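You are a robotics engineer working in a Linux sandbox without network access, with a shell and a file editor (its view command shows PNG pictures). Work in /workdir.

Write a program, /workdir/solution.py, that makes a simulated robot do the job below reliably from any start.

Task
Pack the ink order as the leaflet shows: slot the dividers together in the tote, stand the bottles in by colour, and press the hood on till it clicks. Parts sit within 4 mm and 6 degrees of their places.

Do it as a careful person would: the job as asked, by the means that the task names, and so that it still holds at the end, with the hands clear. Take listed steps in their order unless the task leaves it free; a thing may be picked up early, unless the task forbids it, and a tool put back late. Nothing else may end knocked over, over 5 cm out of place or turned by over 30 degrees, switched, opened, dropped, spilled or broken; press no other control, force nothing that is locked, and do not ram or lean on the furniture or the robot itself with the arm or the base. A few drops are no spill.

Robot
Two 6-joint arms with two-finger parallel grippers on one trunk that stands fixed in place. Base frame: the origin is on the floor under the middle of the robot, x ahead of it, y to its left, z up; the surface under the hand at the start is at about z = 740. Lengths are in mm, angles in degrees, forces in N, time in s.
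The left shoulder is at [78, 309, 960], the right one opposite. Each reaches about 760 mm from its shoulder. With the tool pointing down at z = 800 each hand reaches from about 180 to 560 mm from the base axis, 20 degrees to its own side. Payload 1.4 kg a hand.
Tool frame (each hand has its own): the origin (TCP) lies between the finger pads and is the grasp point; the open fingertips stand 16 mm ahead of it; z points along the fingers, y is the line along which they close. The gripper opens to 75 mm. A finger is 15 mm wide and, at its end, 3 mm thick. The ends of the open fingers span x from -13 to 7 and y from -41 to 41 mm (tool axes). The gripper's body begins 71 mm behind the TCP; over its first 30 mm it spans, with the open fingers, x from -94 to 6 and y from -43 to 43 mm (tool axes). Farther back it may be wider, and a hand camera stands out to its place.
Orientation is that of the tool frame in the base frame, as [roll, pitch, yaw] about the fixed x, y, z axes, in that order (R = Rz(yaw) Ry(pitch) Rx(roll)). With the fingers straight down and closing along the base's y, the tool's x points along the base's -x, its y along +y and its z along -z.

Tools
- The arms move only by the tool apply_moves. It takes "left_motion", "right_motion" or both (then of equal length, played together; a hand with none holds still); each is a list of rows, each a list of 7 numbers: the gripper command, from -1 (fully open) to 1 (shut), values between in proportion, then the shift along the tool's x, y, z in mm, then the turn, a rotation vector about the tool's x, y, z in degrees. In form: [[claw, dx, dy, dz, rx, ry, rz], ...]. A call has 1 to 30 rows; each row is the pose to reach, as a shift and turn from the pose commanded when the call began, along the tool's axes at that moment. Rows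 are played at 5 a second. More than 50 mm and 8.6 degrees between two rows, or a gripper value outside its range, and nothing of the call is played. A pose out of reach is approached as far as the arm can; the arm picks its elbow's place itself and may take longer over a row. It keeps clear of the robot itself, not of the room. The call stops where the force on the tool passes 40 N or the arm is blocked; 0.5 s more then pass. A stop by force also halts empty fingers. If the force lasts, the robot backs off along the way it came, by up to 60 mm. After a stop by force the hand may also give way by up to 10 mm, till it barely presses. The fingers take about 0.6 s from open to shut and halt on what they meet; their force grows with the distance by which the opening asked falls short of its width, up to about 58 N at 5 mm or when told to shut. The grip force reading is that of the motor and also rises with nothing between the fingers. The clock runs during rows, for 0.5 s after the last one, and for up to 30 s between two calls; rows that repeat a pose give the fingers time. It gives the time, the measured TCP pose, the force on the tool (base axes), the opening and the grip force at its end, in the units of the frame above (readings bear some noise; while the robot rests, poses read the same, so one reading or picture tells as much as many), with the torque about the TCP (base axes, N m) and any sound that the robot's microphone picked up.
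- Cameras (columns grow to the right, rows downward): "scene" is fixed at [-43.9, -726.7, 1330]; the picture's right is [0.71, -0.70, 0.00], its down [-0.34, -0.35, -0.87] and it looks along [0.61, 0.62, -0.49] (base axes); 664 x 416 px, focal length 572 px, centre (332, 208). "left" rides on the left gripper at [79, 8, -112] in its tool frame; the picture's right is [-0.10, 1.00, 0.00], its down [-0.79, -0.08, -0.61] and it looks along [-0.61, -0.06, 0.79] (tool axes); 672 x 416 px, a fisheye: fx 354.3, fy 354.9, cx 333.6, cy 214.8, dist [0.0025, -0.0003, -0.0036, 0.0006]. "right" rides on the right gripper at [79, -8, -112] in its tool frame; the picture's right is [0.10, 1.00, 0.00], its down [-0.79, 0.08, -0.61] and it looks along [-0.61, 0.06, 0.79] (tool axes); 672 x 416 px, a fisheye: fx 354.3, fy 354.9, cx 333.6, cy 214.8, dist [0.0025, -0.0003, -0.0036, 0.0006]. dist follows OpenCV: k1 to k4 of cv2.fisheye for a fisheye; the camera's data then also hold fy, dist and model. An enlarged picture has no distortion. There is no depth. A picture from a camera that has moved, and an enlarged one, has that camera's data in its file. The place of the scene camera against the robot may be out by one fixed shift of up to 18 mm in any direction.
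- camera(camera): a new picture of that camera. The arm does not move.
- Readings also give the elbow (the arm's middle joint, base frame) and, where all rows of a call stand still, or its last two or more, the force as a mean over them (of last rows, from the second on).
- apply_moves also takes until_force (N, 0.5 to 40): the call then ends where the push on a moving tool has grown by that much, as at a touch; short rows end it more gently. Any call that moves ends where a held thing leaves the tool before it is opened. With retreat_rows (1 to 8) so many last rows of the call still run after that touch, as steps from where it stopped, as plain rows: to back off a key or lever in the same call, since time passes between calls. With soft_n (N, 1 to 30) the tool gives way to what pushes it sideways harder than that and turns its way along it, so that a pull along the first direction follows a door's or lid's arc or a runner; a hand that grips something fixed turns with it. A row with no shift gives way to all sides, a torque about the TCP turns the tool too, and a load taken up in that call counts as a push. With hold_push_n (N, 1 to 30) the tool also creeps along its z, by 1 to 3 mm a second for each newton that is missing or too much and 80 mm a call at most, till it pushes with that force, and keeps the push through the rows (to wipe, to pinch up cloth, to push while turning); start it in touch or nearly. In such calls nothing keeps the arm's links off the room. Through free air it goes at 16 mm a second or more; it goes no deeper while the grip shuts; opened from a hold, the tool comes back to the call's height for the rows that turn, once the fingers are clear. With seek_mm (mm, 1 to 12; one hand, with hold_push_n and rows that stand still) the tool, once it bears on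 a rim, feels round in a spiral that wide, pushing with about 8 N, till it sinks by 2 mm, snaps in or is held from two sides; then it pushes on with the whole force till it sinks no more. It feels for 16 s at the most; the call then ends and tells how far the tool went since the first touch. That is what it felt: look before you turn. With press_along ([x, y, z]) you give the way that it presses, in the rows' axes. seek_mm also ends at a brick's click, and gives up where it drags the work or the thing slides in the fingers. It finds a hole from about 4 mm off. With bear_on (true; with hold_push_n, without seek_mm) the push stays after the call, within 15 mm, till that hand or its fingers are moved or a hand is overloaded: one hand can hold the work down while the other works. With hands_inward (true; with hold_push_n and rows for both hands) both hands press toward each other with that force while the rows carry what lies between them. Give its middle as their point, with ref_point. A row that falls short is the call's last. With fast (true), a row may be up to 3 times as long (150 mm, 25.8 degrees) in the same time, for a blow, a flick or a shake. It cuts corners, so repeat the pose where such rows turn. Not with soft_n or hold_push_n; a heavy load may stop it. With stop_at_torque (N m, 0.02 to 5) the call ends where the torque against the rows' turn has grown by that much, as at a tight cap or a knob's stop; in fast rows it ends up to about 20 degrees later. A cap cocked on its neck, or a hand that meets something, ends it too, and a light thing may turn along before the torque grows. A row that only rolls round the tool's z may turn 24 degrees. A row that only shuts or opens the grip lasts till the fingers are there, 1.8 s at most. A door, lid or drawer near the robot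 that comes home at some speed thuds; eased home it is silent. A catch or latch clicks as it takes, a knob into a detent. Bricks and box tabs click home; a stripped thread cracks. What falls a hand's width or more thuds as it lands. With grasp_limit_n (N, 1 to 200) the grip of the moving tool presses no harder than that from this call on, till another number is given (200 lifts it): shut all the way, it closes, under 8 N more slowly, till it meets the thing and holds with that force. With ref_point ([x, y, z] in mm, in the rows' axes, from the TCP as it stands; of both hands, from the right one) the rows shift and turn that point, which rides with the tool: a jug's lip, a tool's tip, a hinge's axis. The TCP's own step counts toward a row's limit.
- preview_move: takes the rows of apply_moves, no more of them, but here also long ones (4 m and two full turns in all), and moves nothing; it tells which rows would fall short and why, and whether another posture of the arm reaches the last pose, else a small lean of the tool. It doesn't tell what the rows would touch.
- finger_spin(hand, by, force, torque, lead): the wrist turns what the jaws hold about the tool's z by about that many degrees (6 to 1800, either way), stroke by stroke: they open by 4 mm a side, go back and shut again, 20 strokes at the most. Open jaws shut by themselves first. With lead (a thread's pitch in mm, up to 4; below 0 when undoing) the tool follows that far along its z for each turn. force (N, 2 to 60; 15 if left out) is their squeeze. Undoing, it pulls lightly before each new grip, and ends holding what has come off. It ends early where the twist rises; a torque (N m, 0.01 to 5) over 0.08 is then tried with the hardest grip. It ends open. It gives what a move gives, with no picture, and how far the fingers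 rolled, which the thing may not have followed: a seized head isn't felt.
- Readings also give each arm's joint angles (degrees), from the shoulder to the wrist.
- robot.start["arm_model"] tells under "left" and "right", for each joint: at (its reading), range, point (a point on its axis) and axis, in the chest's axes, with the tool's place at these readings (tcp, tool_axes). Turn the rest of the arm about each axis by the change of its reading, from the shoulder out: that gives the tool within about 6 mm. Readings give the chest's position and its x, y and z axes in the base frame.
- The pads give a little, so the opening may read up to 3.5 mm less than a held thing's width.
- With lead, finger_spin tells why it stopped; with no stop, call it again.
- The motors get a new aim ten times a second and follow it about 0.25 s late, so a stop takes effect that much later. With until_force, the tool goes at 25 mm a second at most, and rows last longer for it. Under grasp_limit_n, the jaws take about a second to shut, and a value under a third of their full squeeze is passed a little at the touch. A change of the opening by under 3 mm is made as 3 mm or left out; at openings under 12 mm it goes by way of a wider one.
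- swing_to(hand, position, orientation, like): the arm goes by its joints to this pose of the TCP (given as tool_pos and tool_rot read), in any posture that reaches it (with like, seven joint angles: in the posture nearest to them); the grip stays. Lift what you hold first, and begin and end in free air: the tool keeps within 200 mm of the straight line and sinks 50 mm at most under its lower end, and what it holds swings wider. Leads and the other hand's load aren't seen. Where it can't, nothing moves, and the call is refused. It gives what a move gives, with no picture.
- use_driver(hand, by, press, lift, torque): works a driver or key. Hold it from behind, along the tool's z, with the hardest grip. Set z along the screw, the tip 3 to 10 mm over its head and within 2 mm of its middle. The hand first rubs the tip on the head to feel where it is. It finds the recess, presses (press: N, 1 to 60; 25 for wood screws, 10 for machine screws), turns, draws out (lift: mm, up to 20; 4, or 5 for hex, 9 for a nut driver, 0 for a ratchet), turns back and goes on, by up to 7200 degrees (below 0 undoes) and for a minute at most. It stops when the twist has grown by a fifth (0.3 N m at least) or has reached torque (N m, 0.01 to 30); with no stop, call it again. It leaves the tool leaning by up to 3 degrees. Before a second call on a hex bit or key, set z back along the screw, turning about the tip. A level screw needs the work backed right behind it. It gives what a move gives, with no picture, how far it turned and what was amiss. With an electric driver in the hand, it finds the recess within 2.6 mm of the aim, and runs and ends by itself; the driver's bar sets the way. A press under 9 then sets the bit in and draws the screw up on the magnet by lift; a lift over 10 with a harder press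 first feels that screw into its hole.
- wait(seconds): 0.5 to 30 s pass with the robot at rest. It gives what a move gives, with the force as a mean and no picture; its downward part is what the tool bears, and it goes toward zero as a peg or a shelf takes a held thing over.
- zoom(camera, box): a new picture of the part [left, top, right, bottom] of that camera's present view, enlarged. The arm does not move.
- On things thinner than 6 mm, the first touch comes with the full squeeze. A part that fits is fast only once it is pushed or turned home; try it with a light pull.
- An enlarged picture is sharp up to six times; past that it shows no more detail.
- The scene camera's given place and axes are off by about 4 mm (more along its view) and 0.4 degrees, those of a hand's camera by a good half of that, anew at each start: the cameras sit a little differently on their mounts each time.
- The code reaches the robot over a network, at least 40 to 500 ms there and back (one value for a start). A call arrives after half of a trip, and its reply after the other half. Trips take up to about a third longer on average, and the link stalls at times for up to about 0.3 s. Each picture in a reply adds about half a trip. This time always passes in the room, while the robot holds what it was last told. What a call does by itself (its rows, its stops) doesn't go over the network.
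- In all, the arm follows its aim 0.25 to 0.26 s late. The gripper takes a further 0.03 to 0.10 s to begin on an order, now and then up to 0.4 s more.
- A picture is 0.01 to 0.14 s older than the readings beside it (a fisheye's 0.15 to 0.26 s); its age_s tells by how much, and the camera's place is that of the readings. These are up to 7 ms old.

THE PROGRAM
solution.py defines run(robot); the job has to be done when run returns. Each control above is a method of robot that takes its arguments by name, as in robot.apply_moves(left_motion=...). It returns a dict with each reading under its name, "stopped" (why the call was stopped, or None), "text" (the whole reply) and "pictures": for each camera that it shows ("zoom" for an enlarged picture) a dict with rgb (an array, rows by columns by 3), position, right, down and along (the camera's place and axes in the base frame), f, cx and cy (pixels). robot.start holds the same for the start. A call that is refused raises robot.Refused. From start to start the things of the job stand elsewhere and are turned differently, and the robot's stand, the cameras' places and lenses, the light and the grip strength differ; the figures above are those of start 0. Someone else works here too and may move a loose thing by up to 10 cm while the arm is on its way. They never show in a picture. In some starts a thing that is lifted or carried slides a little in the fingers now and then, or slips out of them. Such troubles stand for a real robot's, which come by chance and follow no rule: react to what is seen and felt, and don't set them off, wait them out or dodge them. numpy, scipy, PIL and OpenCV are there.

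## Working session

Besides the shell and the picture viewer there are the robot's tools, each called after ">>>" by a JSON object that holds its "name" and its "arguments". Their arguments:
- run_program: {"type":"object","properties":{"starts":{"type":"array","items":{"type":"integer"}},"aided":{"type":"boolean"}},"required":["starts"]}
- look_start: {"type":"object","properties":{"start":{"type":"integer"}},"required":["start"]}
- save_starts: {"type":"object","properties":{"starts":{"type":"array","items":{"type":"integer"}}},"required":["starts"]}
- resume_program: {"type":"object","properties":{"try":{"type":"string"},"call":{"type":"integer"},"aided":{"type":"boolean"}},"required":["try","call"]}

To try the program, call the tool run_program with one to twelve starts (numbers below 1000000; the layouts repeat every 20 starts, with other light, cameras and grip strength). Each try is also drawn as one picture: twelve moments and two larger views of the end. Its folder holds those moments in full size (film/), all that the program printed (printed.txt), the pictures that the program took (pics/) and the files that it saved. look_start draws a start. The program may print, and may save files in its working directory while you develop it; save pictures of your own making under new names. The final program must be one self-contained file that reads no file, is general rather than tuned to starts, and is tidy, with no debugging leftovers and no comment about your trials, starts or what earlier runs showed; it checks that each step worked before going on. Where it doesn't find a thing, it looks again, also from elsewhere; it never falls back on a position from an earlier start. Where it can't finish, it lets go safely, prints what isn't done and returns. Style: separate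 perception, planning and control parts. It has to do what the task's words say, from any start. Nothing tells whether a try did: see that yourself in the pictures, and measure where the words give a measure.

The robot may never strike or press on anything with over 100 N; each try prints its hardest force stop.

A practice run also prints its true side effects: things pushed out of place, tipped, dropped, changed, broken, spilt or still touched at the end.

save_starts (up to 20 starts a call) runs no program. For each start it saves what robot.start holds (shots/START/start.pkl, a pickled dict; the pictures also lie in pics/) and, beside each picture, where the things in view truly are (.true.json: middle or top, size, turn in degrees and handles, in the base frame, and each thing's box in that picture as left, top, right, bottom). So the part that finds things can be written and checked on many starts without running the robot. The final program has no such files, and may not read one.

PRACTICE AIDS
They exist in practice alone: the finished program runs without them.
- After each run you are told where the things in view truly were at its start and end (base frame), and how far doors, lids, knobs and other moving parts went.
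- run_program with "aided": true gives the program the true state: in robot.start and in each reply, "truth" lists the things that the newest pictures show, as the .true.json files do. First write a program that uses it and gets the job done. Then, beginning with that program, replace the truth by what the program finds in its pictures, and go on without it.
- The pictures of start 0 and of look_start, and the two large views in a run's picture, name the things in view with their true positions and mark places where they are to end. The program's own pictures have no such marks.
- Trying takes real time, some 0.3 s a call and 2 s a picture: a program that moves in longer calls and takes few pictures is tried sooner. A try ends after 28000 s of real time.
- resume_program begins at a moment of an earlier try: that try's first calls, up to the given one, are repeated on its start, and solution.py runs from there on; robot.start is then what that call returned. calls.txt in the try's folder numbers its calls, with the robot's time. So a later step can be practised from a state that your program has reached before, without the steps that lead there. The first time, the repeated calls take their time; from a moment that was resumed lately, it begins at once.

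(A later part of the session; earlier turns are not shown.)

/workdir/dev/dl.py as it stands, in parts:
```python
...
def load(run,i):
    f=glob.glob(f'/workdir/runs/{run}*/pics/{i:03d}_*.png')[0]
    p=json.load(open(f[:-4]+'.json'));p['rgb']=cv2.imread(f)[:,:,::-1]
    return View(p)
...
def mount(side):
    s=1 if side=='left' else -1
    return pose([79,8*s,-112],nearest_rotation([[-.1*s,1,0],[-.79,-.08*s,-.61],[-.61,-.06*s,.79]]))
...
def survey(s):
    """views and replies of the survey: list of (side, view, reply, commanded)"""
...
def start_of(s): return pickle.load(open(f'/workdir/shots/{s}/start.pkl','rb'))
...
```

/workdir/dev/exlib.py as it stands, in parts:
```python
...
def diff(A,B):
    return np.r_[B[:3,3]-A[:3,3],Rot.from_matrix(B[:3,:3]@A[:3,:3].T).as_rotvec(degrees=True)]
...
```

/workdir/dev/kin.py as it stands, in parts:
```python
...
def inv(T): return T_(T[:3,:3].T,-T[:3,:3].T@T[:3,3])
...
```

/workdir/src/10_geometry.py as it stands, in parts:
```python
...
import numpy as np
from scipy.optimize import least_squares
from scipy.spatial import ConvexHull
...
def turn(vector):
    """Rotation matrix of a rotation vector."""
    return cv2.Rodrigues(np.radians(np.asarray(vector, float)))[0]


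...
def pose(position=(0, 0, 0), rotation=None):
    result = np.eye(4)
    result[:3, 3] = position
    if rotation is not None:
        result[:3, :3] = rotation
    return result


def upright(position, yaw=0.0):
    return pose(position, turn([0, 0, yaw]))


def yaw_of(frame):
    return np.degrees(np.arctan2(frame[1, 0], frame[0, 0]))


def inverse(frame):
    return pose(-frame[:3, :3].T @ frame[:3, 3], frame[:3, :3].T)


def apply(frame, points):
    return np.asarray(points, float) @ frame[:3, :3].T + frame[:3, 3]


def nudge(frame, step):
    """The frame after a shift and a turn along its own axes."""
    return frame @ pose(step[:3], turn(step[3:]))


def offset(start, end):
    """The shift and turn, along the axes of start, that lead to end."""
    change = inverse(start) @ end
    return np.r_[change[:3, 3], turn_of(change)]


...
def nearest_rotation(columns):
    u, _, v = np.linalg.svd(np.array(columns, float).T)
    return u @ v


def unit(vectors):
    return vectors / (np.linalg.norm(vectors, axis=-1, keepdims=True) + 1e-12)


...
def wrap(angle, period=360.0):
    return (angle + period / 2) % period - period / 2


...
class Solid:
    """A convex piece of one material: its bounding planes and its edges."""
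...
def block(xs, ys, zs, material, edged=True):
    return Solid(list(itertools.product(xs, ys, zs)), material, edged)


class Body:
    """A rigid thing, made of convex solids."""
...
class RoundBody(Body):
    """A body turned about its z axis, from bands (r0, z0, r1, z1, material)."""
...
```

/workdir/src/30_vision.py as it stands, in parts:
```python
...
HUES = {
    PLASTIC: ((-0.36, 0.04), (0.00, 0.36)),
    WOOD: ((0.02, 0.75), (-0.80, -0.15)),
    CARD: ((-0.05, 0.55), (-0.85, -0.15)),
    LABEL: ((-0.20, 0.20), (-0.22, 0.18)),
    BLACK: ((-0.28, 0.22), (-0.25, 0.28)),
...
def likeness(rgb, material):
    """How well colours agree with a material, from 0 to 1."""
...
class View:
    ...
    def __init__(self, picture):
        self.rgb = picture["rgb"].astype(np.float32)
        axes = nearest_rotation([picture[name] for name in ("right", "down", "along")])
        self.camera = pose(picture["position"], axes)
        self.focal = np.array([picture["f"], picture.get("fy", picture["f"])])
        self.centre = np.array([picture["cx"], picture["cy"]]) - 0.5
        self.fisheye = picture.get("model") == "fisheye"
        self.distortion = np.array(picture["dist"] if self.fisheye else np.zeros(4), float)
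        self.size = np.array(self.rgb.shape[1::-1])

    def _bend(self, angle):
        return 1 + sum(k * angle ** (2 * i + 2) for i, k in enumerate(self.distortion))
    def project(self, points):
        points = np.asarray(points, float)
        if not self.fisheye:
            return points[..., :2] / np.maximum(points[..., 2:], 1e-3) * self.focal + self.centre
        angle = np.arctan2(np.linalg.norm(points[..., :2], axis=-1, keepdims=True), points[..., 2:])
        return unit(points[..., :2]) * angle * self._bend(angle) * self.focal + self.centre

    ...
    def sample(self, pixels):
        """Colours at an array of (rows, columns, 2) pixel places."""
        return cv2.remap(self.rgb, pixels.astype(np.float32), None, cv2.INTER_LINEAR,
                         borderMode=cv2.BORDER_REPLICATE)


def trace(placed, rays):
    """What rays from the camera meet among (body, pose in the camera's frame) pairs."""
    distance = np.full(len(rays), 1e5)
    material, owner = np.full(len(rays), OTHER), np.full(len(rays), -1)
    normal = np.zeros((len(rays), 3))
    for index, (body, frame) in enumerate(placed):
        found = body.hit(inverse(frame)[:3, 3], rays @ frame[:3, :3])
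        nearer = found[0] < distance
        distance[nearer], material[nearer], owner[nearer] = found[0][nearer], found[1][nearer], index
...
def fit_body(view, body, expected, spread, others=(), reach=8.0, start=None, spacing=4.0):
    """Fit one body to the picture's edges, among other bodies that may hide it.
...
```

View /workdir/tmp/a.png

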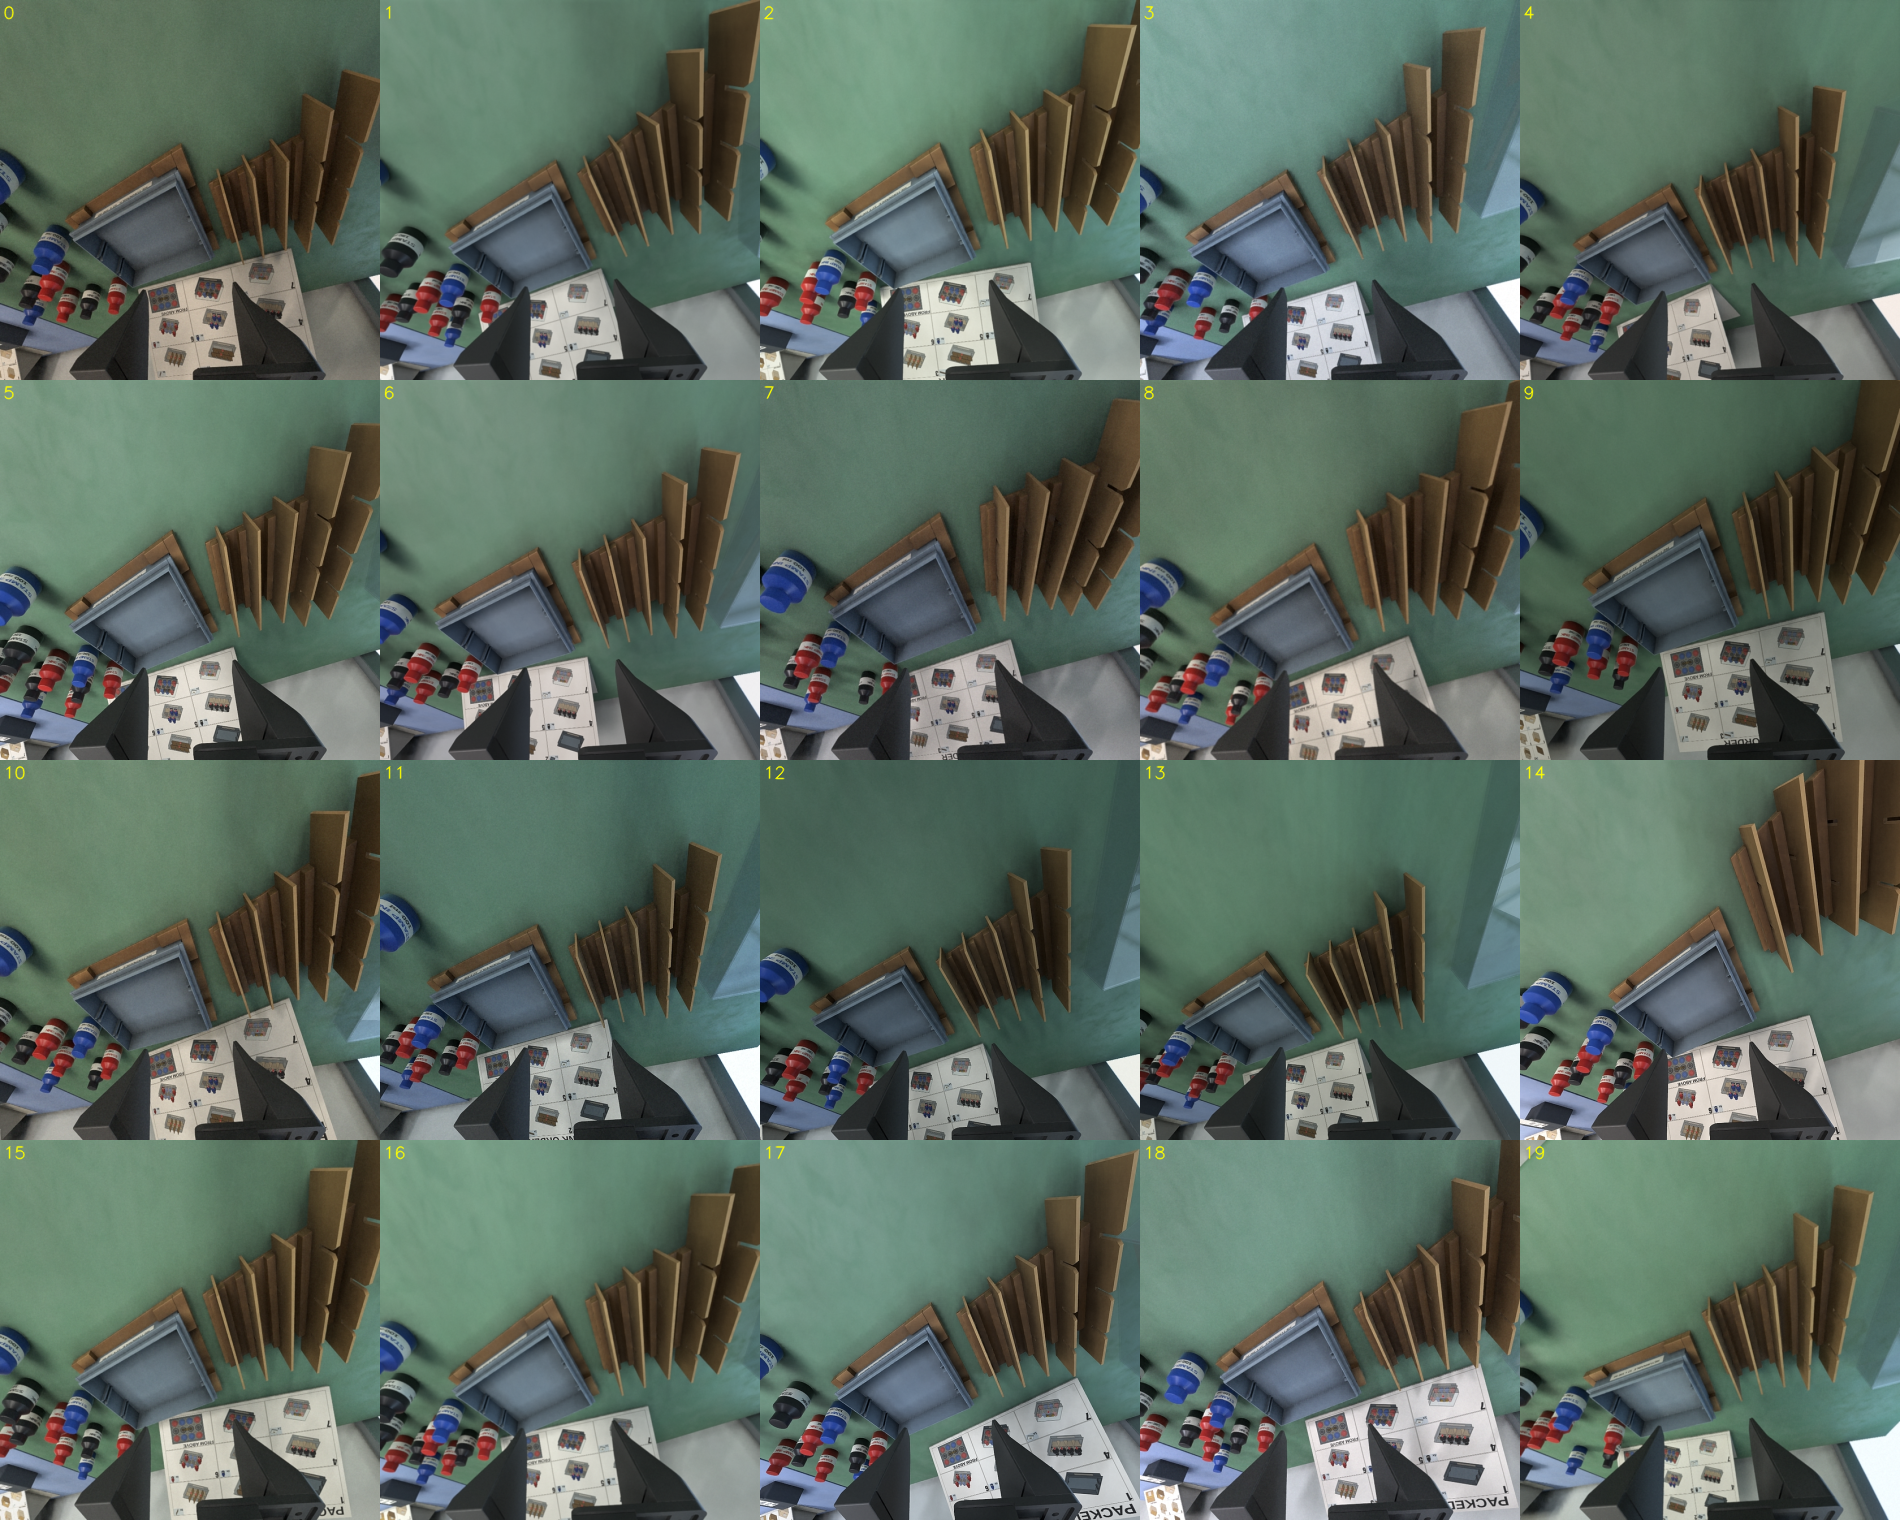

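```bash
cd /workdir && cat > src/20_models.py <<'EOF'


# =============================================================================
# The shapes of the things and of the hand.
# =============================================================================

OTHER, HAND, PLASTIC, WOOD, CARD, LABEL, BLACK, BLUE, RED, YELLOW, CLEAR, GREEN = range(12)

TABLE = 740.0
TOTE_INSIDE = (74.5, 99.5)      # half sizes; the tote's y axis is its long one
TOTE_FLOOR, TOTE_RIM, TOTE_FLANGE = 7.6, 61.9, 49.2
PITCH = 50.0                    # from cell to cell
LONG, SHORT, DIVIDER_HEIGHT = 197.0, 147.0, 72.0
RACK_FLOOR, RACK_PITCH, RACK_BARS = 6.0, 38.0, 24.0
BOTTLE_RADIUS, BOTTLE_HEIGHT, CAP_RADIUS = 21.5, 102.0, 13.0


def tote_body():
    """The tote in its wooden nest, standing on the origin."""
    (a, b), wall = TOTE_INSIDE, 3.05
    solids = [block((-94.35, 94.35), (-119.3, 119.3), (0, 4.5), WOOD),
              block((-a - wall, a + wall), (-b - wall, b + wall), (4.5, TOTE_FLOOR), PLASTIC),
              block((-a - wall - 0.2, -a - wall), (-60.1, 60.1), (13.5, 37.5), LABEL)]
    section = [(0, TOTE_FLOOR), (wall, TOTE_FLOOR), (wall, 58.85), (0.8, TOTE_RIM), (0, TOTE_RIM)]
    rib = [(2, TOTE_FLOOR), (5.25, TOTE_FLOOR), (5.25, 61.1), (4.95, 61.1), (2, 55.8)]
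    flange = (TOTE_FLANGE - 4.6, TOTE_FLANGE)
    for s in (-1, 1):
        solids += [
            Solid([(s * (a + d), e * (b + d), z) for d, z in section for e in (-1, 1)], PLASTIC),
            Solid([(e * (a + d), s * (b + d), z) for d, z in section for e in (-1, 1)], PLASTIC),
            block((s * (a + wall), s * (a + 9)), (-b - wall, b + wall), flange, PLASTIC),
            block((-a - 9, a + 9), (s * (b + wall), s * (b + 9)), flange, PLASTIC)]
        for e in (-1, 1):
            solids += [block((e * 94.35, e * 78.85), (s * 103.8, s * 69.7), (4.5, 17.2), WOOD),
                       block((e * 94.35, e * 44.75), (s * 119.3, s * 103.8), (4.5, 17.2), WOOD)]
            solids += [Solid([(e * PITCH / 2 + k * d, s * y, z) for d, z in rib for y in (b, b - 6)],
                             PLASTIC) for k in (-1, 1)]
    return Body(solids)


def divider_body(length):
    """A divider along x, standing on the origin: long with slots up, short with slots down."""
    slots = (-PITCH, 0, PITCH) if length == LONG else (-PITCH / 2, PITCH / 2)
    cuts, root, top = [-length / 2, *slots, length / 2], 35.3, DIVIDER_HEIGHT

    def flank(x, side):
        if x not in slots:
            return [(x, root), (x, top)]
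        return [(x + 2 * side, root), (x + 2 * side, top - 6.2), (x + 5 * side, top)]

    faces = [[(x, z) for x in (cuts[0], cuts[-1]) for z in (0, root)]]
    faces += [flank(left, 1) + flank(right, -1) for left, right in zip(cuts, cuts[1:])]
    return Body([Solid([(x, y, z if length == LONG else top - z) for x, z in face for y in (-1.5, 1.5)],
                       CARD) for face in faces])


def rack_body():
    """The empty rack, standing on the origin; its grooves run along x."""
    solids = [block((-61, 61), (-95, 95), (0, RACK_FLOOR), WOOD)]
    solids += [block((-60, 60), (y + 2 * s, y + 12 * s), (RACK_FLOOR, RACK_BARS), WOOD)
               for y in RACK_PITCH * np.arange(-2, 3) for s in (-1, 1)]
    return Body(solids)


def bottle_body(colour):
    r = BOTTLE_RADIUS
    return RoundBody([(r, 0, r, 24.4, colour), (21.85, 24.4, 21.85, 49.6, LABEL),
                      (r, 49.6, r, 68, colour), (r, 68, 10, 82, colour),
                      (CAP_RADIUS, 82, CAP_RADIUS, BOTTLE_HEIGHT, colour)])


def hand_body(opening, margin=0.0):
    """Fingers, body and wrist in the tool frame, grown by a margin."""
    half, m = opening / 2, margin
    wide = max(43, half + 24) + m
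    sections = [(16 + m, -8, 4, 2.5), (0, -24, 5, 5.5), (-30, -55, 5.5, 14.5), (-58, -95, 6, 23)]
    solids = [block((-95 - m, 7 + m), (-wide, wide), (-92, -56 + m), HAND, False),
              block((-86, -14 + m), (-30 - m, 30 + m), (-200, -92), HAND, False)]
    for s in (-1, 1):
        solids += [Solid([(x, s * y, z) for z, x0, x1, thick in pair
                          for x in (x0 - m, x1 + m) for y in (half - m, half + thick + m)], HAND, False)
                   for pair in zip(sections, sections[1:])]
    return Body(solids)


def joined(parts):
    """One body of several (body, pose) pairs."""
    return Body([Solid(apply(frame, solid.corners), solid.material)
                 for body, frame in parts for solid in body.solids])


TOTE, RACK = tote_body(), rack_body()
DIVIDERS = {length: divider_body(length) for length in (LONG, SHORT)}
BOTTLES = {colour: bottle_body(colour) for colour in (BLACK, BLUE, RED)}
RACK_LENGTHS = (SHORT, SHORT, SHORT, LONG, LONG)
RACK_PLACES = [pose([0, RACK_PITCH * (i - 2), RACK_FLOOR]) for i in range(5)]
FULL_RACK = joined([(RACK, np.eye(4))] + [(DIVIDERS[n], p) for n, p in zip(RACK_LENGTHS, RACK_PLACES)])
EOF
cat >> src/30_vision.py <<'EOF'


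def colour_probes(view, body, frame, others, step):
    """Points on the body with their materials, and points beside it, where these must be absent."""
    corners = view.project(apply(frame, np.vstack([solid.corners for solid in body.solids])))
    pitch = step * view.focal[0] / np.linalg.norm(apply(frame, body.middle))
    low = np.maximum(corners.min(0) - 4 * pitch, 0)
    high = np.minimum(corners.max(0) + 4 * pitch, view.size)
    if np.any(high - low < 4 * pitch):
        return np.zeros((0, 3)), np.zeros(0, int), np.zeros(0)
    grid = np.stack(np.meshgrid(*(np.arange(a, b, pitch) for a, b in zip(low, high))), -1)
    rays = view.rays(grid.reshape(-1, 2))
    depth, material, _, owner = trace([(body, frame), *others], rays)
    inside = (owner == 0).reshape(grid.shape[:2])
    away, nearest = distance_transform_edt(~inside, return_indices=True)
    nearest = np.ravel_multi_index(nearest, inside.shape).ravel()
    keep = (away.ravel() < 3.1) & (owner <= 0) & inside.any()
    keep &= np.isin(material[nearest], list(HUES))
    points = apply(inverse(frame), rays * depth[nearest, None])
    return points[keep], material[nearest][keep], np.where(owner == 0, 1.0, -0.7)[keep]


def search_body(view, body, expected, spread, others=(), step=9.0, seed=0):
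    """A rough pose from the colours alone: rounds of random guesses, each about the last one's best."""
    random = np.random.default_rng(seed)
    spread = np.asarray(spread, float)
    cloud = spread if spread.ndim == 2 else np.diag(spread ** 2)
    prior, mean = np.linalg.inv(cloud), np.zeros(6)
    for blur in (12, 9, 7, 5, 4, 3, 3, 2, 2, 2):
        frame = nudge(expected, mean)
        points, materials, weights = colour_probes(view, body, frame, others, step)
        if len(points) < 10:
            break
        steps = random.multivariate_normal(mean, cloud, 240)
        turns = Rotation.from_rotvec(steps[:, 3:], degrees=True).as_matrix()
        pixels = view.project(apply(expected, points @ turns.transpose(0, 2, 1) + steps[:, None, :3]))
        score = -0.002 * np.sum(steps @ prior * steps, 1)
        for material in np.unique(materials):
            mine = materials == material
            share = weights[mine] / np.sqrt(mine.sum() * len(mine))
            score += view.likeness_at(pixels[:, mine], material, blur) @ share
        best = steps[np.argsort(-score)[:24]]
        cloud = 0.3 * cloud + 0.7 * (best - mean).T @ (best - mean) / len(best)
        mean = best.mean(0)
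    return nudge(expected, mean)
EOF
python - <<'EOF'
import re
p='/workdir/src/30_vision.py';s=open(p).read()
s=s.replace("""        self.size = np.array(self.rgb.shape[1::-1])
""","""        self.size = np.array(self.rgb.shape[1::-1])
        self._likeness = {}
""")
s=s.replace('''                         borderMode=cv2.BORDER_REPLICATE)

''','''                         borderMode=cv2.BORDER_REPLICATE)

    def likeness_at(self, pixels, material, blur):
        """The likeness to a material round (rows, columns, 2) pixel places."""
        if (material, blur) not in self._likeness:
            half = cv2.resize(self.rgb, None, fx=0.5, fy=0.5, interpolation=cv2.INTER_AREA)
            self._likeness[material, blur] = cv2.GaussianBlur(likeness(half, material), (0, 0), blur / 2)
        return cv2.remap(self._likeness[material, blur], (pixels / 2 - 0.25).astype(np.float32), None,
                         cv2.INTER_LINEAR, borderValue=0.3)

''',1)
open(p,'w').write(s)
p='/workdir/src/10_geometry.py';s=open(p).read()
s=s.replace("from scipy.optimize","from scipy.ndimage import distance_transform_edt\nfrom scipy.optimize")
open(p,'w').write(s)
EOF
cat > tmp/t1.py <<'EOF'
import sys;sys.path.insert(0,'dev')
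from dl import *
def adj(T):
    R,p=T[:3,:3],T[:3,3];K=np.cross(np.eye(3),p)
    A=np.zeros((6,6));A[:3,:3]=R;A[3:,3:]=R;A[:3,3:]=K@R*np.pi/180;return A
def spread_for(v,side,T,own):
    tool=v.camera@inverse(mount(side));A=adj(inverse(T)@nudge(tool,[-40,0,-150,0,0,0]))
    return np.diag(np.square(own))+A@np.diag(np.square([8,8,8,2.5,2.5,2.5]))@A.T
if __name__=='__main__':
  res={}
  for s in range(int(sys.argv[1]),20,2):
    S=survey(s);out=[]
    for name,body,T0,own,ids in [('tote',TOTE,upright([530,-25,740]),[30,45,1,.3,.3,6],[2,4,5,1,8,7,9,6]),('rack',FULL_RACK,upright([520,220,740]),[30,45,1,.3,.3,6],[1,2,0,5,9])]:
        for i in ids:
            if i>=len(S): continue
            side,v,r,G=S[i];oth=[(hand_body(75,3),inverse(mount(side)))]
            C=spread_for(v,side,T0,own);E=inverse(v.camera)@T0;best=None;t=time.time()
            for k in range(4):
                F=search_body(v,body,E,C,oth,seed=k);f=fit_body(v,body,E,C,oth,10,start=F)
                if best is None or f.support>best.support: best=f;d=offset(F,f.frame)
                if f.support>.45: break
            res[s,name,i]=best
            out.append(f'{name[0]}{i}:{best.support:.2f}/{k}/{np.linalg.norm(d[:3]):.0f}')
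            if i==ids[0]: T0=upright([*(v.camera@best.frame)[:2,3],740],yaw_of(v.camera@best.frame));own=[15,15,5,2,2,3]
    print(s,*out,'%.1f'%(time.time()-t),flush=True)
  pickle.dump({k:(f.frame,f.support,f.points,f.doubt) for k,f in res.items()},open(f'tmp/fits{sys.argv[1]}.pkl','wb'))
EOF
export OMP_NUM_THREADS=1; (python tmp/t1.py 0 > tmp/o0 2>&1 & python tmp/t1.py 1 > tmp/o1 2>&1; wait); cat tmp/o0 tmp/o1
```

```text
0 t2:0.61/0/1 t4:0.67/0/2 t5:0.68/0/2 t1:0.48/0/3 t8:0.70/0/2 t7:0.68/0/3 t9:0.71/0/2 t6:0.53/0/3 r1:0.64/0/4 r2:0.70/0/2 r0:0.69/0/18 r5:0.67/0/12 r9:0.35/3/9 1.0
2 t2:0.63/0/1 t4:0.68/0/1 t5:0.69/0/1 t1:0.51/1/13 t8:0.67/0/2 t7:0.64/0/2 t9:0.71/0/1 t6:0.63/0/13 r1:0.66/0/2 r2:0.68/0/2 r0:0.67/0/16 r5:0.71/0/8 r9:0.39/3/5 0.8
4 t2:0.63/0/6 t4:0.67/0/3 t5:0.67/0/2 t1:0.47/0/6 t8:0.27/3/8 t7:0.69/0/2 t9:0.68/0/2 t6:0.66/0/5 r1:0.65/0/7 r2:0.66/0/1 r0:0.46/2/13 r5:0.57/2/9 r9:0.46/0/5 0.3
6 t2:0.67/0/4 t4:0.72/0/2 t5:0.73/0/2 t1:0.50/0/9 t8:0.67/1/1 t7:0.63/0/2 t9:0.63/0/1 t6:0.61/0/2 r1:0.72/0/5 r2:0.72/0/1 r0:0.56/1/8 r5:0.69/1/10 r9:0.72/0/3 0.3
8 t2:0.60/0/3 t4:0.64/0/2 t5:0.66/0/2 t1:0.48/0/5 t8:0.67/0/1 t7:0.63/0/1 t9:0.68/0/1 t6:0.60/0/7 r1:0.63/0/1 r2:0.63/0/1 r0:0.60/0/11 r5:0.37/3/1 r9:0.45/3/14 0.9
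10 t2:0.67/0/2 t4:0.71/0/1 t5:0.71/0/1 t1:0.68/0/13 t8:0.71/0/1 t7:0.66/0/2 t9:0.68/0/1 t6:0.50/0/3 r1:0.67/0/1 r2:0.74/0/1 r0:0.68/0/15 r5:0.74/1/14 r9:0.36/3/9 0.8
12 t2:0.68/0/4 t4:0.71/0/2 t5:0.71/0/5 t1:0.46/0/13 t8:0.34/3/5 t7:0.70/0/1 t9:0.67/0/2 t6:0.66/1/11 r1:0.66/0/5 r2:0.68/0/2 r0:0.39/3/17 r5:0.67/0/3 r9:0.46/3/12 1.0
14 t2:0.74/0/3 t4:0.78/0/5 t5:0.70/0/3 t1:0.71/0/7 t8:0.68/0/1 t7:0.64/0/1 t9:0.67/0/1 t6:0.19/3/6 r1:0.71/0/2 r2:0.30/3/2 r0:0.73/0/4 r5:0.28/3/10 r9:0.40/3/47 0.4
16 t2:0.60/0/3 t4:0.65/0/2 t5:0.67/0/1 t1:0.44/3/3 t8:0.59/0/1 t7:0.57/0/1 t9:0.64/0/1 t6:0.58/0/9 r1:0.66/0/2 r2:0.66/0/1 r0:0.65/0/16 r5:0.60/0/9 r9:0.40/3/27 0.9
18 t2:0.70/0/1 t4:0.71/0/1 t5:0.71/0/1 t1:0.56/0/9 t8:0.68/0/1 t7:0.65/0/1 t9:0.68/0/2 t6:0.58/1/13 r1:0.66/0/3 r2:0.70/0/2 r0:0.68/0/10 r5:0.70/0/10 r9:0.30/3/15 1.0
1 t2:0.63/0/3 t4:0.66/0/2 t5:0.67/0/1 t1:0.40/3/7 t8:0.69/0/2 t7:0.69/0/1 t9:0.71/0/1 t6:0.36/3/4 r1:0.63/0/3 r2:0.67/0/2 r0:0.52/1/17 r5:0.56/0/8 r9:0.44/3/12 0.8
3 t2:0.66/0/0 t4:0.68/0/2 t5:0.68/0/2 t1:0.44/3/12 t8:0.42/3/1 t7:0.66/0/2 t9:0.63/0/2 t6:0.58/0/12 r1:0.68/0/2 r2:0.71/0/1 r0:0.37/3/8 r5:0.68/0/4 r9:0.48/0/21 0.2
5 t2:0.66/0/1 t4:0.72/0/2 t5:0.73/0/1 t1:0.46/3/3 t8:0.70/0/2 t7:0.68/0/3 t9:0.73/0/3 t6:0.67/0/14 r1:0.71/0/1 r2:0.70/0/1 r0:0.70/0/18 r5:0.63/0/7 r9:0.39/3/22 0.9
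7 t2:0.64/0/1 t4:0.65/0/2 t5:0.66/0/1 t1:0.49/0/6 t8:0.65/0/1 t7:0.61/0/1 t9:0.66/0/1 t6:0.58/0/9 r1:0.66/0/3 r2:0.66/0/2 r0:0.63/0/18 r5:0.68/0/4 r9:0.43/3/12 0.9
9 t2:0.66/0/1 t4:0.68/0/3 t5:0.69/0/1 t1:0.49/0/4 t8:0.64/0/0 t7:0.59/0/2 t9:0.61/0/3 t6:0.47/0/4 r1:0.70/0/3 r2:0.67/0/7 r0:0.45/1/11 r5:0.69/0/8 r9:0.39/3/5 0.8
11 t2:0.69/0/1 t4:0.70/0/1 t5:0.74/0/1 t1:0.50/0/10 t8:0.55/1/1 t7:0.62/0/0 t9:0.63/0/1 t6:0.62/0/5 r1:0.71/0/2 r2:0.72/0/0 r0:0.35/3/7 r5:0.69/0/5 r9:0.59/0/7 0.3
13 t2:0.68/0/2 t4:0.71/0/2 t5:0.69/0/4 t1:0.58/0/11 t8:0.30/3/5 t7:0.67/0/1 t9:0.66/0/4 t6:0.57/0/5 r1:0.70/0/4 r2:0.70/0/1 r0:0.46/0/4 r5:0.71/0/1 r9:0.74/0/6 0.3
15 t2:0.65/0/1 t4:0.70/0/1 t5:0.69/0/1 t1:0.59/0/8 t8:0.74/0/1 t7:0.72/0/1 t9:0.75/0/1 t6:0.60/0/5 r1:0.68/0/3 r2:0.73/0/2 r0:0.64/0/16 r5:0.72/0/5 r9:0.41/3/2 0.9
17 t2:0.67/0/1 t4:0.73/0/2 t5:0.74/0/1 t1:0.62/0/8 t8:0.69/0/1 t7:0.64/0/0 t9:0.70/0/2 t6:0.31/3/15 r1:0.68/0/2 r2:0.72/0/1 r0:0.70/0/13 r5:0.42/3/2 r9:0.38/3/1 0.9
19 t2:0.66/0/1 t4:0.65/0/1 t5:0.70/0/1 t1:0.40/3/7 t8:0.71/0/1 t7:0.72/0/1 t9:0.71/0/1 t6:0.73/0/2 r1:0.64/0/9 r2:0.70/0/1 r0:0.26/3/5 r5:0.67/0/7 r9:0.70/0/10 0.3
```

```bash
cd /workdir && cat > src/25_kinematics.py <<'EOF'


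# =============================================================================
# The arms' kinematics.
# =============================================================================

class Linkage:
    """One arm: a swivel, three parallel joints, a sideways wrist joint and a roll."""

    def __init__(self, start, side):
        model = start["arm_model"][side]
        used = np.linalg.norm(model["axis"], axis=1) > 0.5
        self.at, self.limits = np.array(model["at"])[used], np.array(model["range"])[used]
        self.points = np.array(model["point"])[used] + start["chest position"]
        self.axes = unit(np.array(model["axis"])[used])
        self.tool = pose(np.add(model["tcp"], start["chest position"]), nearest_rotation(model["tool_axes"]))
        _, shoulder, elbow, pitch, swing, roll = self.points
        wrist = roll + self.axes[5] * ((swing - roll) @ self.axes[5])
        self.wrist = apply(inverse(self.tool), wrist)
        self.lengths = np.linalg.norm(np.diff([shoulder, elbow, pitch, wrist], axis=0), axis=1)
        self.zero = self.at - self._angles(self.tool)[0]

    def forward(self, joints):
        """The tool's pose, and each joint's point and axis."""
        frame, points, axes = np.eye(4), [], []
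        for point, axis, change in zip(self.points, self.axes, joints - self.at):
            points.append(apply(frame, point))
            axes.append(frame[:3, :3] @ axis)
            rotation = turn(axis * change)
            frame = frame @ pose(point - rotation @ point, rotation)
        return frame @ self.tool, np.array(points), np.array(axes)

    def jacobian(self, joints):
        """The tool's shift and turn, along its own axes, for a degree of each joint."""
        tool, points, axes = self.forward(joints)
        shifts = np.radians(np.cross(axes, tool[:3, 3] - points))
        return np.c_[shifts @ tool[:3, :3], axes @ tool[:3, :3]].T

    def _angles(self, tools):
        upper, lower, hand = self.lengths
        x, z = tools[..., :3, 0], tools[..., :3, 2]
        wrist = tools[..., :3, :3] @ self.wrist + tools[..., :3, 3]
        out = unit((wrist - self.points[0]) * [1, 1, 0])
        left = np.cross(UP, out)
        link = unit(z - left * np.sum(z * left, -1, keepdims=True))
        span = wrist - hand * link - self.points[1, 2] * UP - self.points[0] * [1, 1, 0]
        ahead = np.sum(span * out, -1) - np.hypot(*(self.points[1] - self.points[0])[:2])
        far = np.hypot(ahead, span[..., 2])
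        bend = np.arccos(np.clip((far ** 2 - upper ** 2 - lower ** 2) / (2 * upper * lower), -1, 1))
        shoulder = np.arctan2(ahead, span[..., 2]) - np.arctan2(lower * np.sin(bend),
                                                                upper + lower * np.cos(bend))
        pitch = np.pi / 2 - np.arctan2(link[..., 2], np.sum(link * out, -1))
        across = np.cross(link, left)
        angles = [-np.arctan2(out[..., 1], out[..., 0]), shoulder, bend, pitch - shoulder - bend,
                  np.arcsin(np.sum(z * left, -1)),
                  np.arctan2(np.sum(np.cross(x, across) * z, -1), -np.sum(x * across, -1))]
        return np.degrees(np.stack(angles, -1)), upper + lower - far

    def solve(self, tools):
        """The joint angles for tool poses, and the degrees left to the nearest limit."""
        angles, slack = self._angles(np.asarray(tools))
        joints = wrap(angles + self.zero)
        room = np.minimum(joints - self.limits[:, 0], self.limits[:, 1] - joints).min(-1)
        return joints, np.minimum(room, slack)
EOF
cat > tmp/t2.py <<'EOF'
import sys;sys.path.insert(0,'dev')
from dl import *
def rp(r,side): return pose(r[side+'_tool_pos'],Rotation.from_euler('xyz',r[side+'_tool_rot'],degrees=True).as_matrix())
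for s in (0,13):
    st=start_of(s);K={a:Linkage(st,a) for a in('left','right')}
    print(K['left'].wrist,K['left'].lengths,K['left'].zero,K['right'].zero)
    for side,v,r,G in survey(s):
        q=np.delete(r[side+'_joint angles'],2);T=rp(r,side)
        print(side[0],q,offset(T,K[side].forward(q)[0]),K[side].solve(T)[0]-q,offset(T@mount(side),v.camera))
EOF
python tmp/t2.py
```

```text
[ -43.94   -0.04 -166.28] [264.02 252.21  73.99] [  0.     0.    13.75 -13.75  90.   -55.24] [-76.46   0.    13.75 -13.75  90.96  -0.  ]
l [-20.1  30.1  66.   64.5  88.3  -5.3] [ 0.65 -0.35  0.43  0.04  0.13  0.02] [ -0.03   0.    -0.12  -0.01   0.01 -44.63] [ 0.41 -0.62  0.05 -0.04  0.08  0.01]
l [ 5.5 25.3 74.2 61.  91.5  5. ] [0.39 0.1  0.14 0.01 0.05 0.09] [  0.     0.03  -0.1    0.02   0.01 -65.33] [ 0.63 -0.73 -0.6  -0.05  0.03 -0.03]
l [26.1 33.  60.9 65.8 91.8  5.7] [ 0.15  0.24 -0.26 -0.01  0.03 -0.08] [  0.03   0.03   0.01  -0.06  -0.   -66.59] [ 0.23 -0.62 -0.61  0.01  0.07 -0.03]
l [26.1 33.  60.9 65.8 91.8  5.7] [ 0.15  0.24 -0.26 -0.01  0.03 -0.08] [  0.03   0.03   0.01  -0.06  -0.   -66.59] [ 0.23 -0.62 -0.61  0.01  0.07 -0.03]
l [ 28.3  36.1  68.3  48.5  75.  -27.6] [-0.26 -0.05 -0.04  0.02  0.01 -0.04] [-0.01 -0.06  0.15 -0.1   0.01  0.  ] [-0.05 -0.64 -0.73  0.06 -0.03 -0.08]
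l [ 32.9  35.2  71.5  45.  101.   19.7] [-0.2   0.44 -0.21  0.    0.   -0.01] [  0.06   0.03   0.02  -0.05   0.03 -94.68] [ 0.49 -0.65 -0.35 -0.01 -0.02 -0.01]
r [-4.6 19.2 78.2 57.7 87.8 -4.3] [ 0.06 -0.34  0.13  0.03  0.01  0.06] [-67.31  -0.01  -0.01   0.02   5.37  -0.02] [ 1.35  0.4  -1.09 -0.09 -0.02  0.25]
r [22.4 30.1 66.  63.3 88.9 -2.5] [ 0.12 -0.32 -0.1   0.05 -0.03  0.03] [-121.29    0.07   -0.1     0.06    3.2    -0.01] [ 1.92  0.43 -0.72 -0.11 -0.09  0.23]
r [ 26.9  32.9  76.   36.7  80.4 -14.4] [ 0.23  0.26  0.02 -0.01  0.05 -0.03] [-130.23    0.01   -0.04   -0.02   20.18    0.02] [ 1.48  1.04  0.08 -0.12 -0.08  0.24]
r [ 29.1  32.5  79.3  35.2 100.5  15.7] [ 0.21 -0.22 -0.04 -0.    0.05  0.02] [-134.69    0.02   -0.03   -0.03  -20.07   -0.01] [ 1.71  0.99 -0.97 -0.05 -0.03  0.24]
[ -43.99    0.   -166.32] [263.99 252.19  74.04] [  0.    -0.02  13.79 -13.77  90.   -41.04] [-92.22   0.02  13.74 -13.76  90.74  -0.  ]
l [-19.6  29.7  66.4  63.9  88.8  -4.4] [-0.25  0.17  0.14 -0.01 -0.03 -0.02] [  0.02  -0.04   0.03   0.04  -0.   -32.23] [-0.68 -0.72 -0.12 -0.02  0.06 -0.21]
l [ 5.8 25.  74.5 61.4 91.5  5.1] [-0.15  0.59 -0.49 -0.03 -0.06 -0.01] [  0.07   0.07   0.    -0.02  -0.02 -51.3 ] [-0.56 -0.15  0.19 -0.08  0.04 -0.23]
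l [26.2 33.3 60.3 66.  92.   5.9] [ 0.03  0.53 -0.3  -0.    0.01 -0.  ] [  0.07   0.04  -0.01  -0.03   0.02 -52.9 ] [-0.38 -0.11  0.01 -0.05 -0.02 -0.21]
l [26.2 33.3 60.3 66.  92.   5.9] [ 0.03  0.53 -0.3  -0.    0.01 -0.  ] [  0.07   0.04  -0.01  -0.03   0.02 -52.9 ] [-0.34 -0.06  0.09 -0.06 -0.02 -0.21]
l [ 28.3  35.9  68.3  48.8  75.5 -27.3] [ 0.17  0.   -0.27  0.07  0.02  0.06] [ 0.03  0.02  0.01 -0.08  0.07 13.46] [-0.23 -0.25  0.16 -0.06  0.02 -0.22]
l [ 33.   35.5  71.6  44.9 101.1  20.1] [ 0.09 -0.19 -0.41  0.06 -0.06  0.07] [ -0.03   0.12  -0.15   0.1    0.02 -81.3 ] [-0.77 -0.6   0.01 -0.05  0.01 -0.18]
r [-4.9 19.4 77.9 58.2 87.6 -4.6] [0.45 0.49 0.01 0.02 0.09 0.04] [-82.34   0.03  -0.05  -0.06   5.6   -0.11] [-0.42  0.42 -0.24  0.03 -0.05  0.04]
r [22.7 29.  67.1 63.  89.  -2.5] [-0.41  0.32 -0.51  0.03 -0.03 -0.07] [-137.55   -0.04    0.21   -0.14    2.79    0.01] [-0.89  0.47 -0.83  0.04 -0.02  0.11]
r [ 26.8  33.3  74.8  37.5  80.  -14.4] [ 0.33  0.09 -0.22 -0.04  0.05  0.05] [-145.84    0.05   -0.04   -0.06   20.7    -0.03] [-0.71  0.16 -1.15  0.03  0.02  0.1 ]
r [ 29.1  32.6  79.2  35.  100.5  15.5] [-0.04  0.35 -0.36  0.   -0.04 -0.06] [-150.36    0.06   -0.01   -0.01  -20.21    0.01] [-1.17  0.44 -0.61 -0.06  0.03  0.06]
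```

```bash
cd /workdir && python - <<'EOF'
p='/workdir/src/25_kinematics.py';s=open(p).read()
s=s.replace("""        self.zero = self.at - self._angles(self.tool)[0]
""","""        angles = self._angles(self.tool)[0]
        self.signs = np.sign(wrap(self._angles(self.forward(self.at + 1)[0])[0] - angles))
        self.zero = self.at - self.signs * angles
""").replace("wrap(angles + self.zero)","wrap(self.signs * angles + self.zero)")
s=s.replace("[-np.arctan2(out[..., 1], out[..., 0]),","[np.arctan2(out[..., 1], out[..., 0]),")
open(p,'w').write(s)
EOF
python tmp/t2.py | cut -c1-150 | head -11; cat runs/007_start0/pics/003_zoom.json; python - <<'EOF'
import pickle
p=pickle.load(open('/workdir/shots/0/start.pkl','rb'));print({k:v for k,v in p['pictures']['left'].items() if k!='rgb'}); print(p.keys())
EOF
```

```text
[ -43.94   -0.04 -166.28] [264.02 252.21  73.99] [  0.     0.    13.75 -13.75  90.    -0.  ] [  0.     0.    13.75 -13.75  90.    -0.  ]
l [-20.1  30.1  66.   64.5  88.3  -5.3] [ 0.65 -0.35  0.43  0.04  0.13  0.02] [-0.03  0.   -0.12 -0.01  0.01 -0.01] [ 0.41 -0.62  0.05 -0.04  0.08  0.
l [ 5.5 25.3 74.2 61.  91.5  5. ] [0.39 0.1  0.14 0.01 0.05 0.09] [ 0.    0.03 -0.1   0.02  0.01  0.09] [ 0.63 -0.73 -0.6  -0.05  0.03 -0.03]
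l [26.1 33.  60.9 65.8 91.8  5.7] [ 0.15  0.24 -0.26 -0.01  0.03 -0.08] [ 0.03  0.03  0.01 -0.06 -0.   -0.05] [ 0.23 -0.62 -0.61  0.01  0.07 -0.03]
l [26.1 33.  60.9 65.8 91.8  5.7] [ 0.15  0.24 -0.26 -0.01  0.03 -0.08] [ 0.03  0.03  0.01 -0.06 -0.   -0.05] [ 0.23 -0.62 -0.61  0.01  0.07 -0.03]
l [ 28.3  36.1  68.3  48.5  75.  -27.6] [-0.26 -0.05 -0.04  0.02  0.01 -0.04] [-0.01 -0.06  0.15 -0.1   0.01 -0.04] [-0.05 -0.64 -0.73  0.06 -0.03 -0.
l [ 32.9  35.2  71.5  45.  101.   19.7] [-0.2   0.44 -0.21  0.    0.   -0.01] [ 0.06  0.03  0.02 -0.05  0.03  0.04] [ 0.49 -0.65 -0.35 -0.01 -0.02 -0.
r [-4.6 19.2 78.2 57.7 87.8 -4.3] [ 0.06 -0.34  0.13  0.03  0.01  0.06] [ 0.05 -0.01 -0.01  0.02 -0.01 -0.02] [ 1.35  0.4  -1.09 -0.09 -0.02  0.25]
r [22.4 30.1 66.  63.3 88.9 -2.5] [ 0.12 -0.32 -0.1   0.05 -0.03  0.03] [ 0.03  0.07 -0.1   0.06 -0.04 -0.01] [ 1.92  0.43 -0.72 -0.11 -0.09  0.23]
r [ 26.9  32.9  76.   36.7  80.4 -14.4] [ 0.23  0.26  0.02 -0.01  0.05 -0.03] [-0.03  0.01 -0.04 -0.02 -0.02  0.02] [ 1.48  1.04  0.08 -0.12 -0.08  0.
r [ 29.1  32.5  79.3  35.2 100.5  15.7] [ 0.21 -0.22 -0.04 -0.    0.05  0.02] [ 0.03  0.02 -0.03 -0.03  0.03 -0.01] [ 1.71  0.99 -0.97 -0.05 -0.03  0.
{"position": [363.9, 430.8, 1059.8], "right": [-0.1607, 0.9863, 0.0381], "down": [0.5397, 0.0554, 0.84], "along": [0.8264, 0.1556, -0.5412], "f": 301.0, "cx": 333.0, "cy": 542.4, "age_s": 0.235}{'position': array([ 198.9,  447.5, 1119.1]), 'right': array([0.0935, 0.9955, 0.0156]), 'down': array([ 0.7869, -0.0834,  0.6114]), 'along': array([ 0.6099, -0.0449, -0.7912]), 'f': 354.3, 'cx': 333.6, 'cy': 214.8, 'fy': 354.9, 'dist': array([ 0.0025, -0.0003, -0.0036,  0.0006]), 'model': 'fisheye', 'age_s': 0.232}
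dict_keys(['stopped', 'text', 't', 'left_tool_pos', 'left_tool_rot', 'left_wrist_force', 'left_moment', 'left_grip_width', 'left_grasp_force', 'left_joint angles', 'left_elbow', 'right_tool_pos', 'right_tool_rot', 'right_wrist_force', 'right_moment', 'right_grip_width', 'right_grasp_force', 'right_joint angles', 'right_elbow', 'chest position', 'chest axes', 'pictures', 'arm_model'])
```

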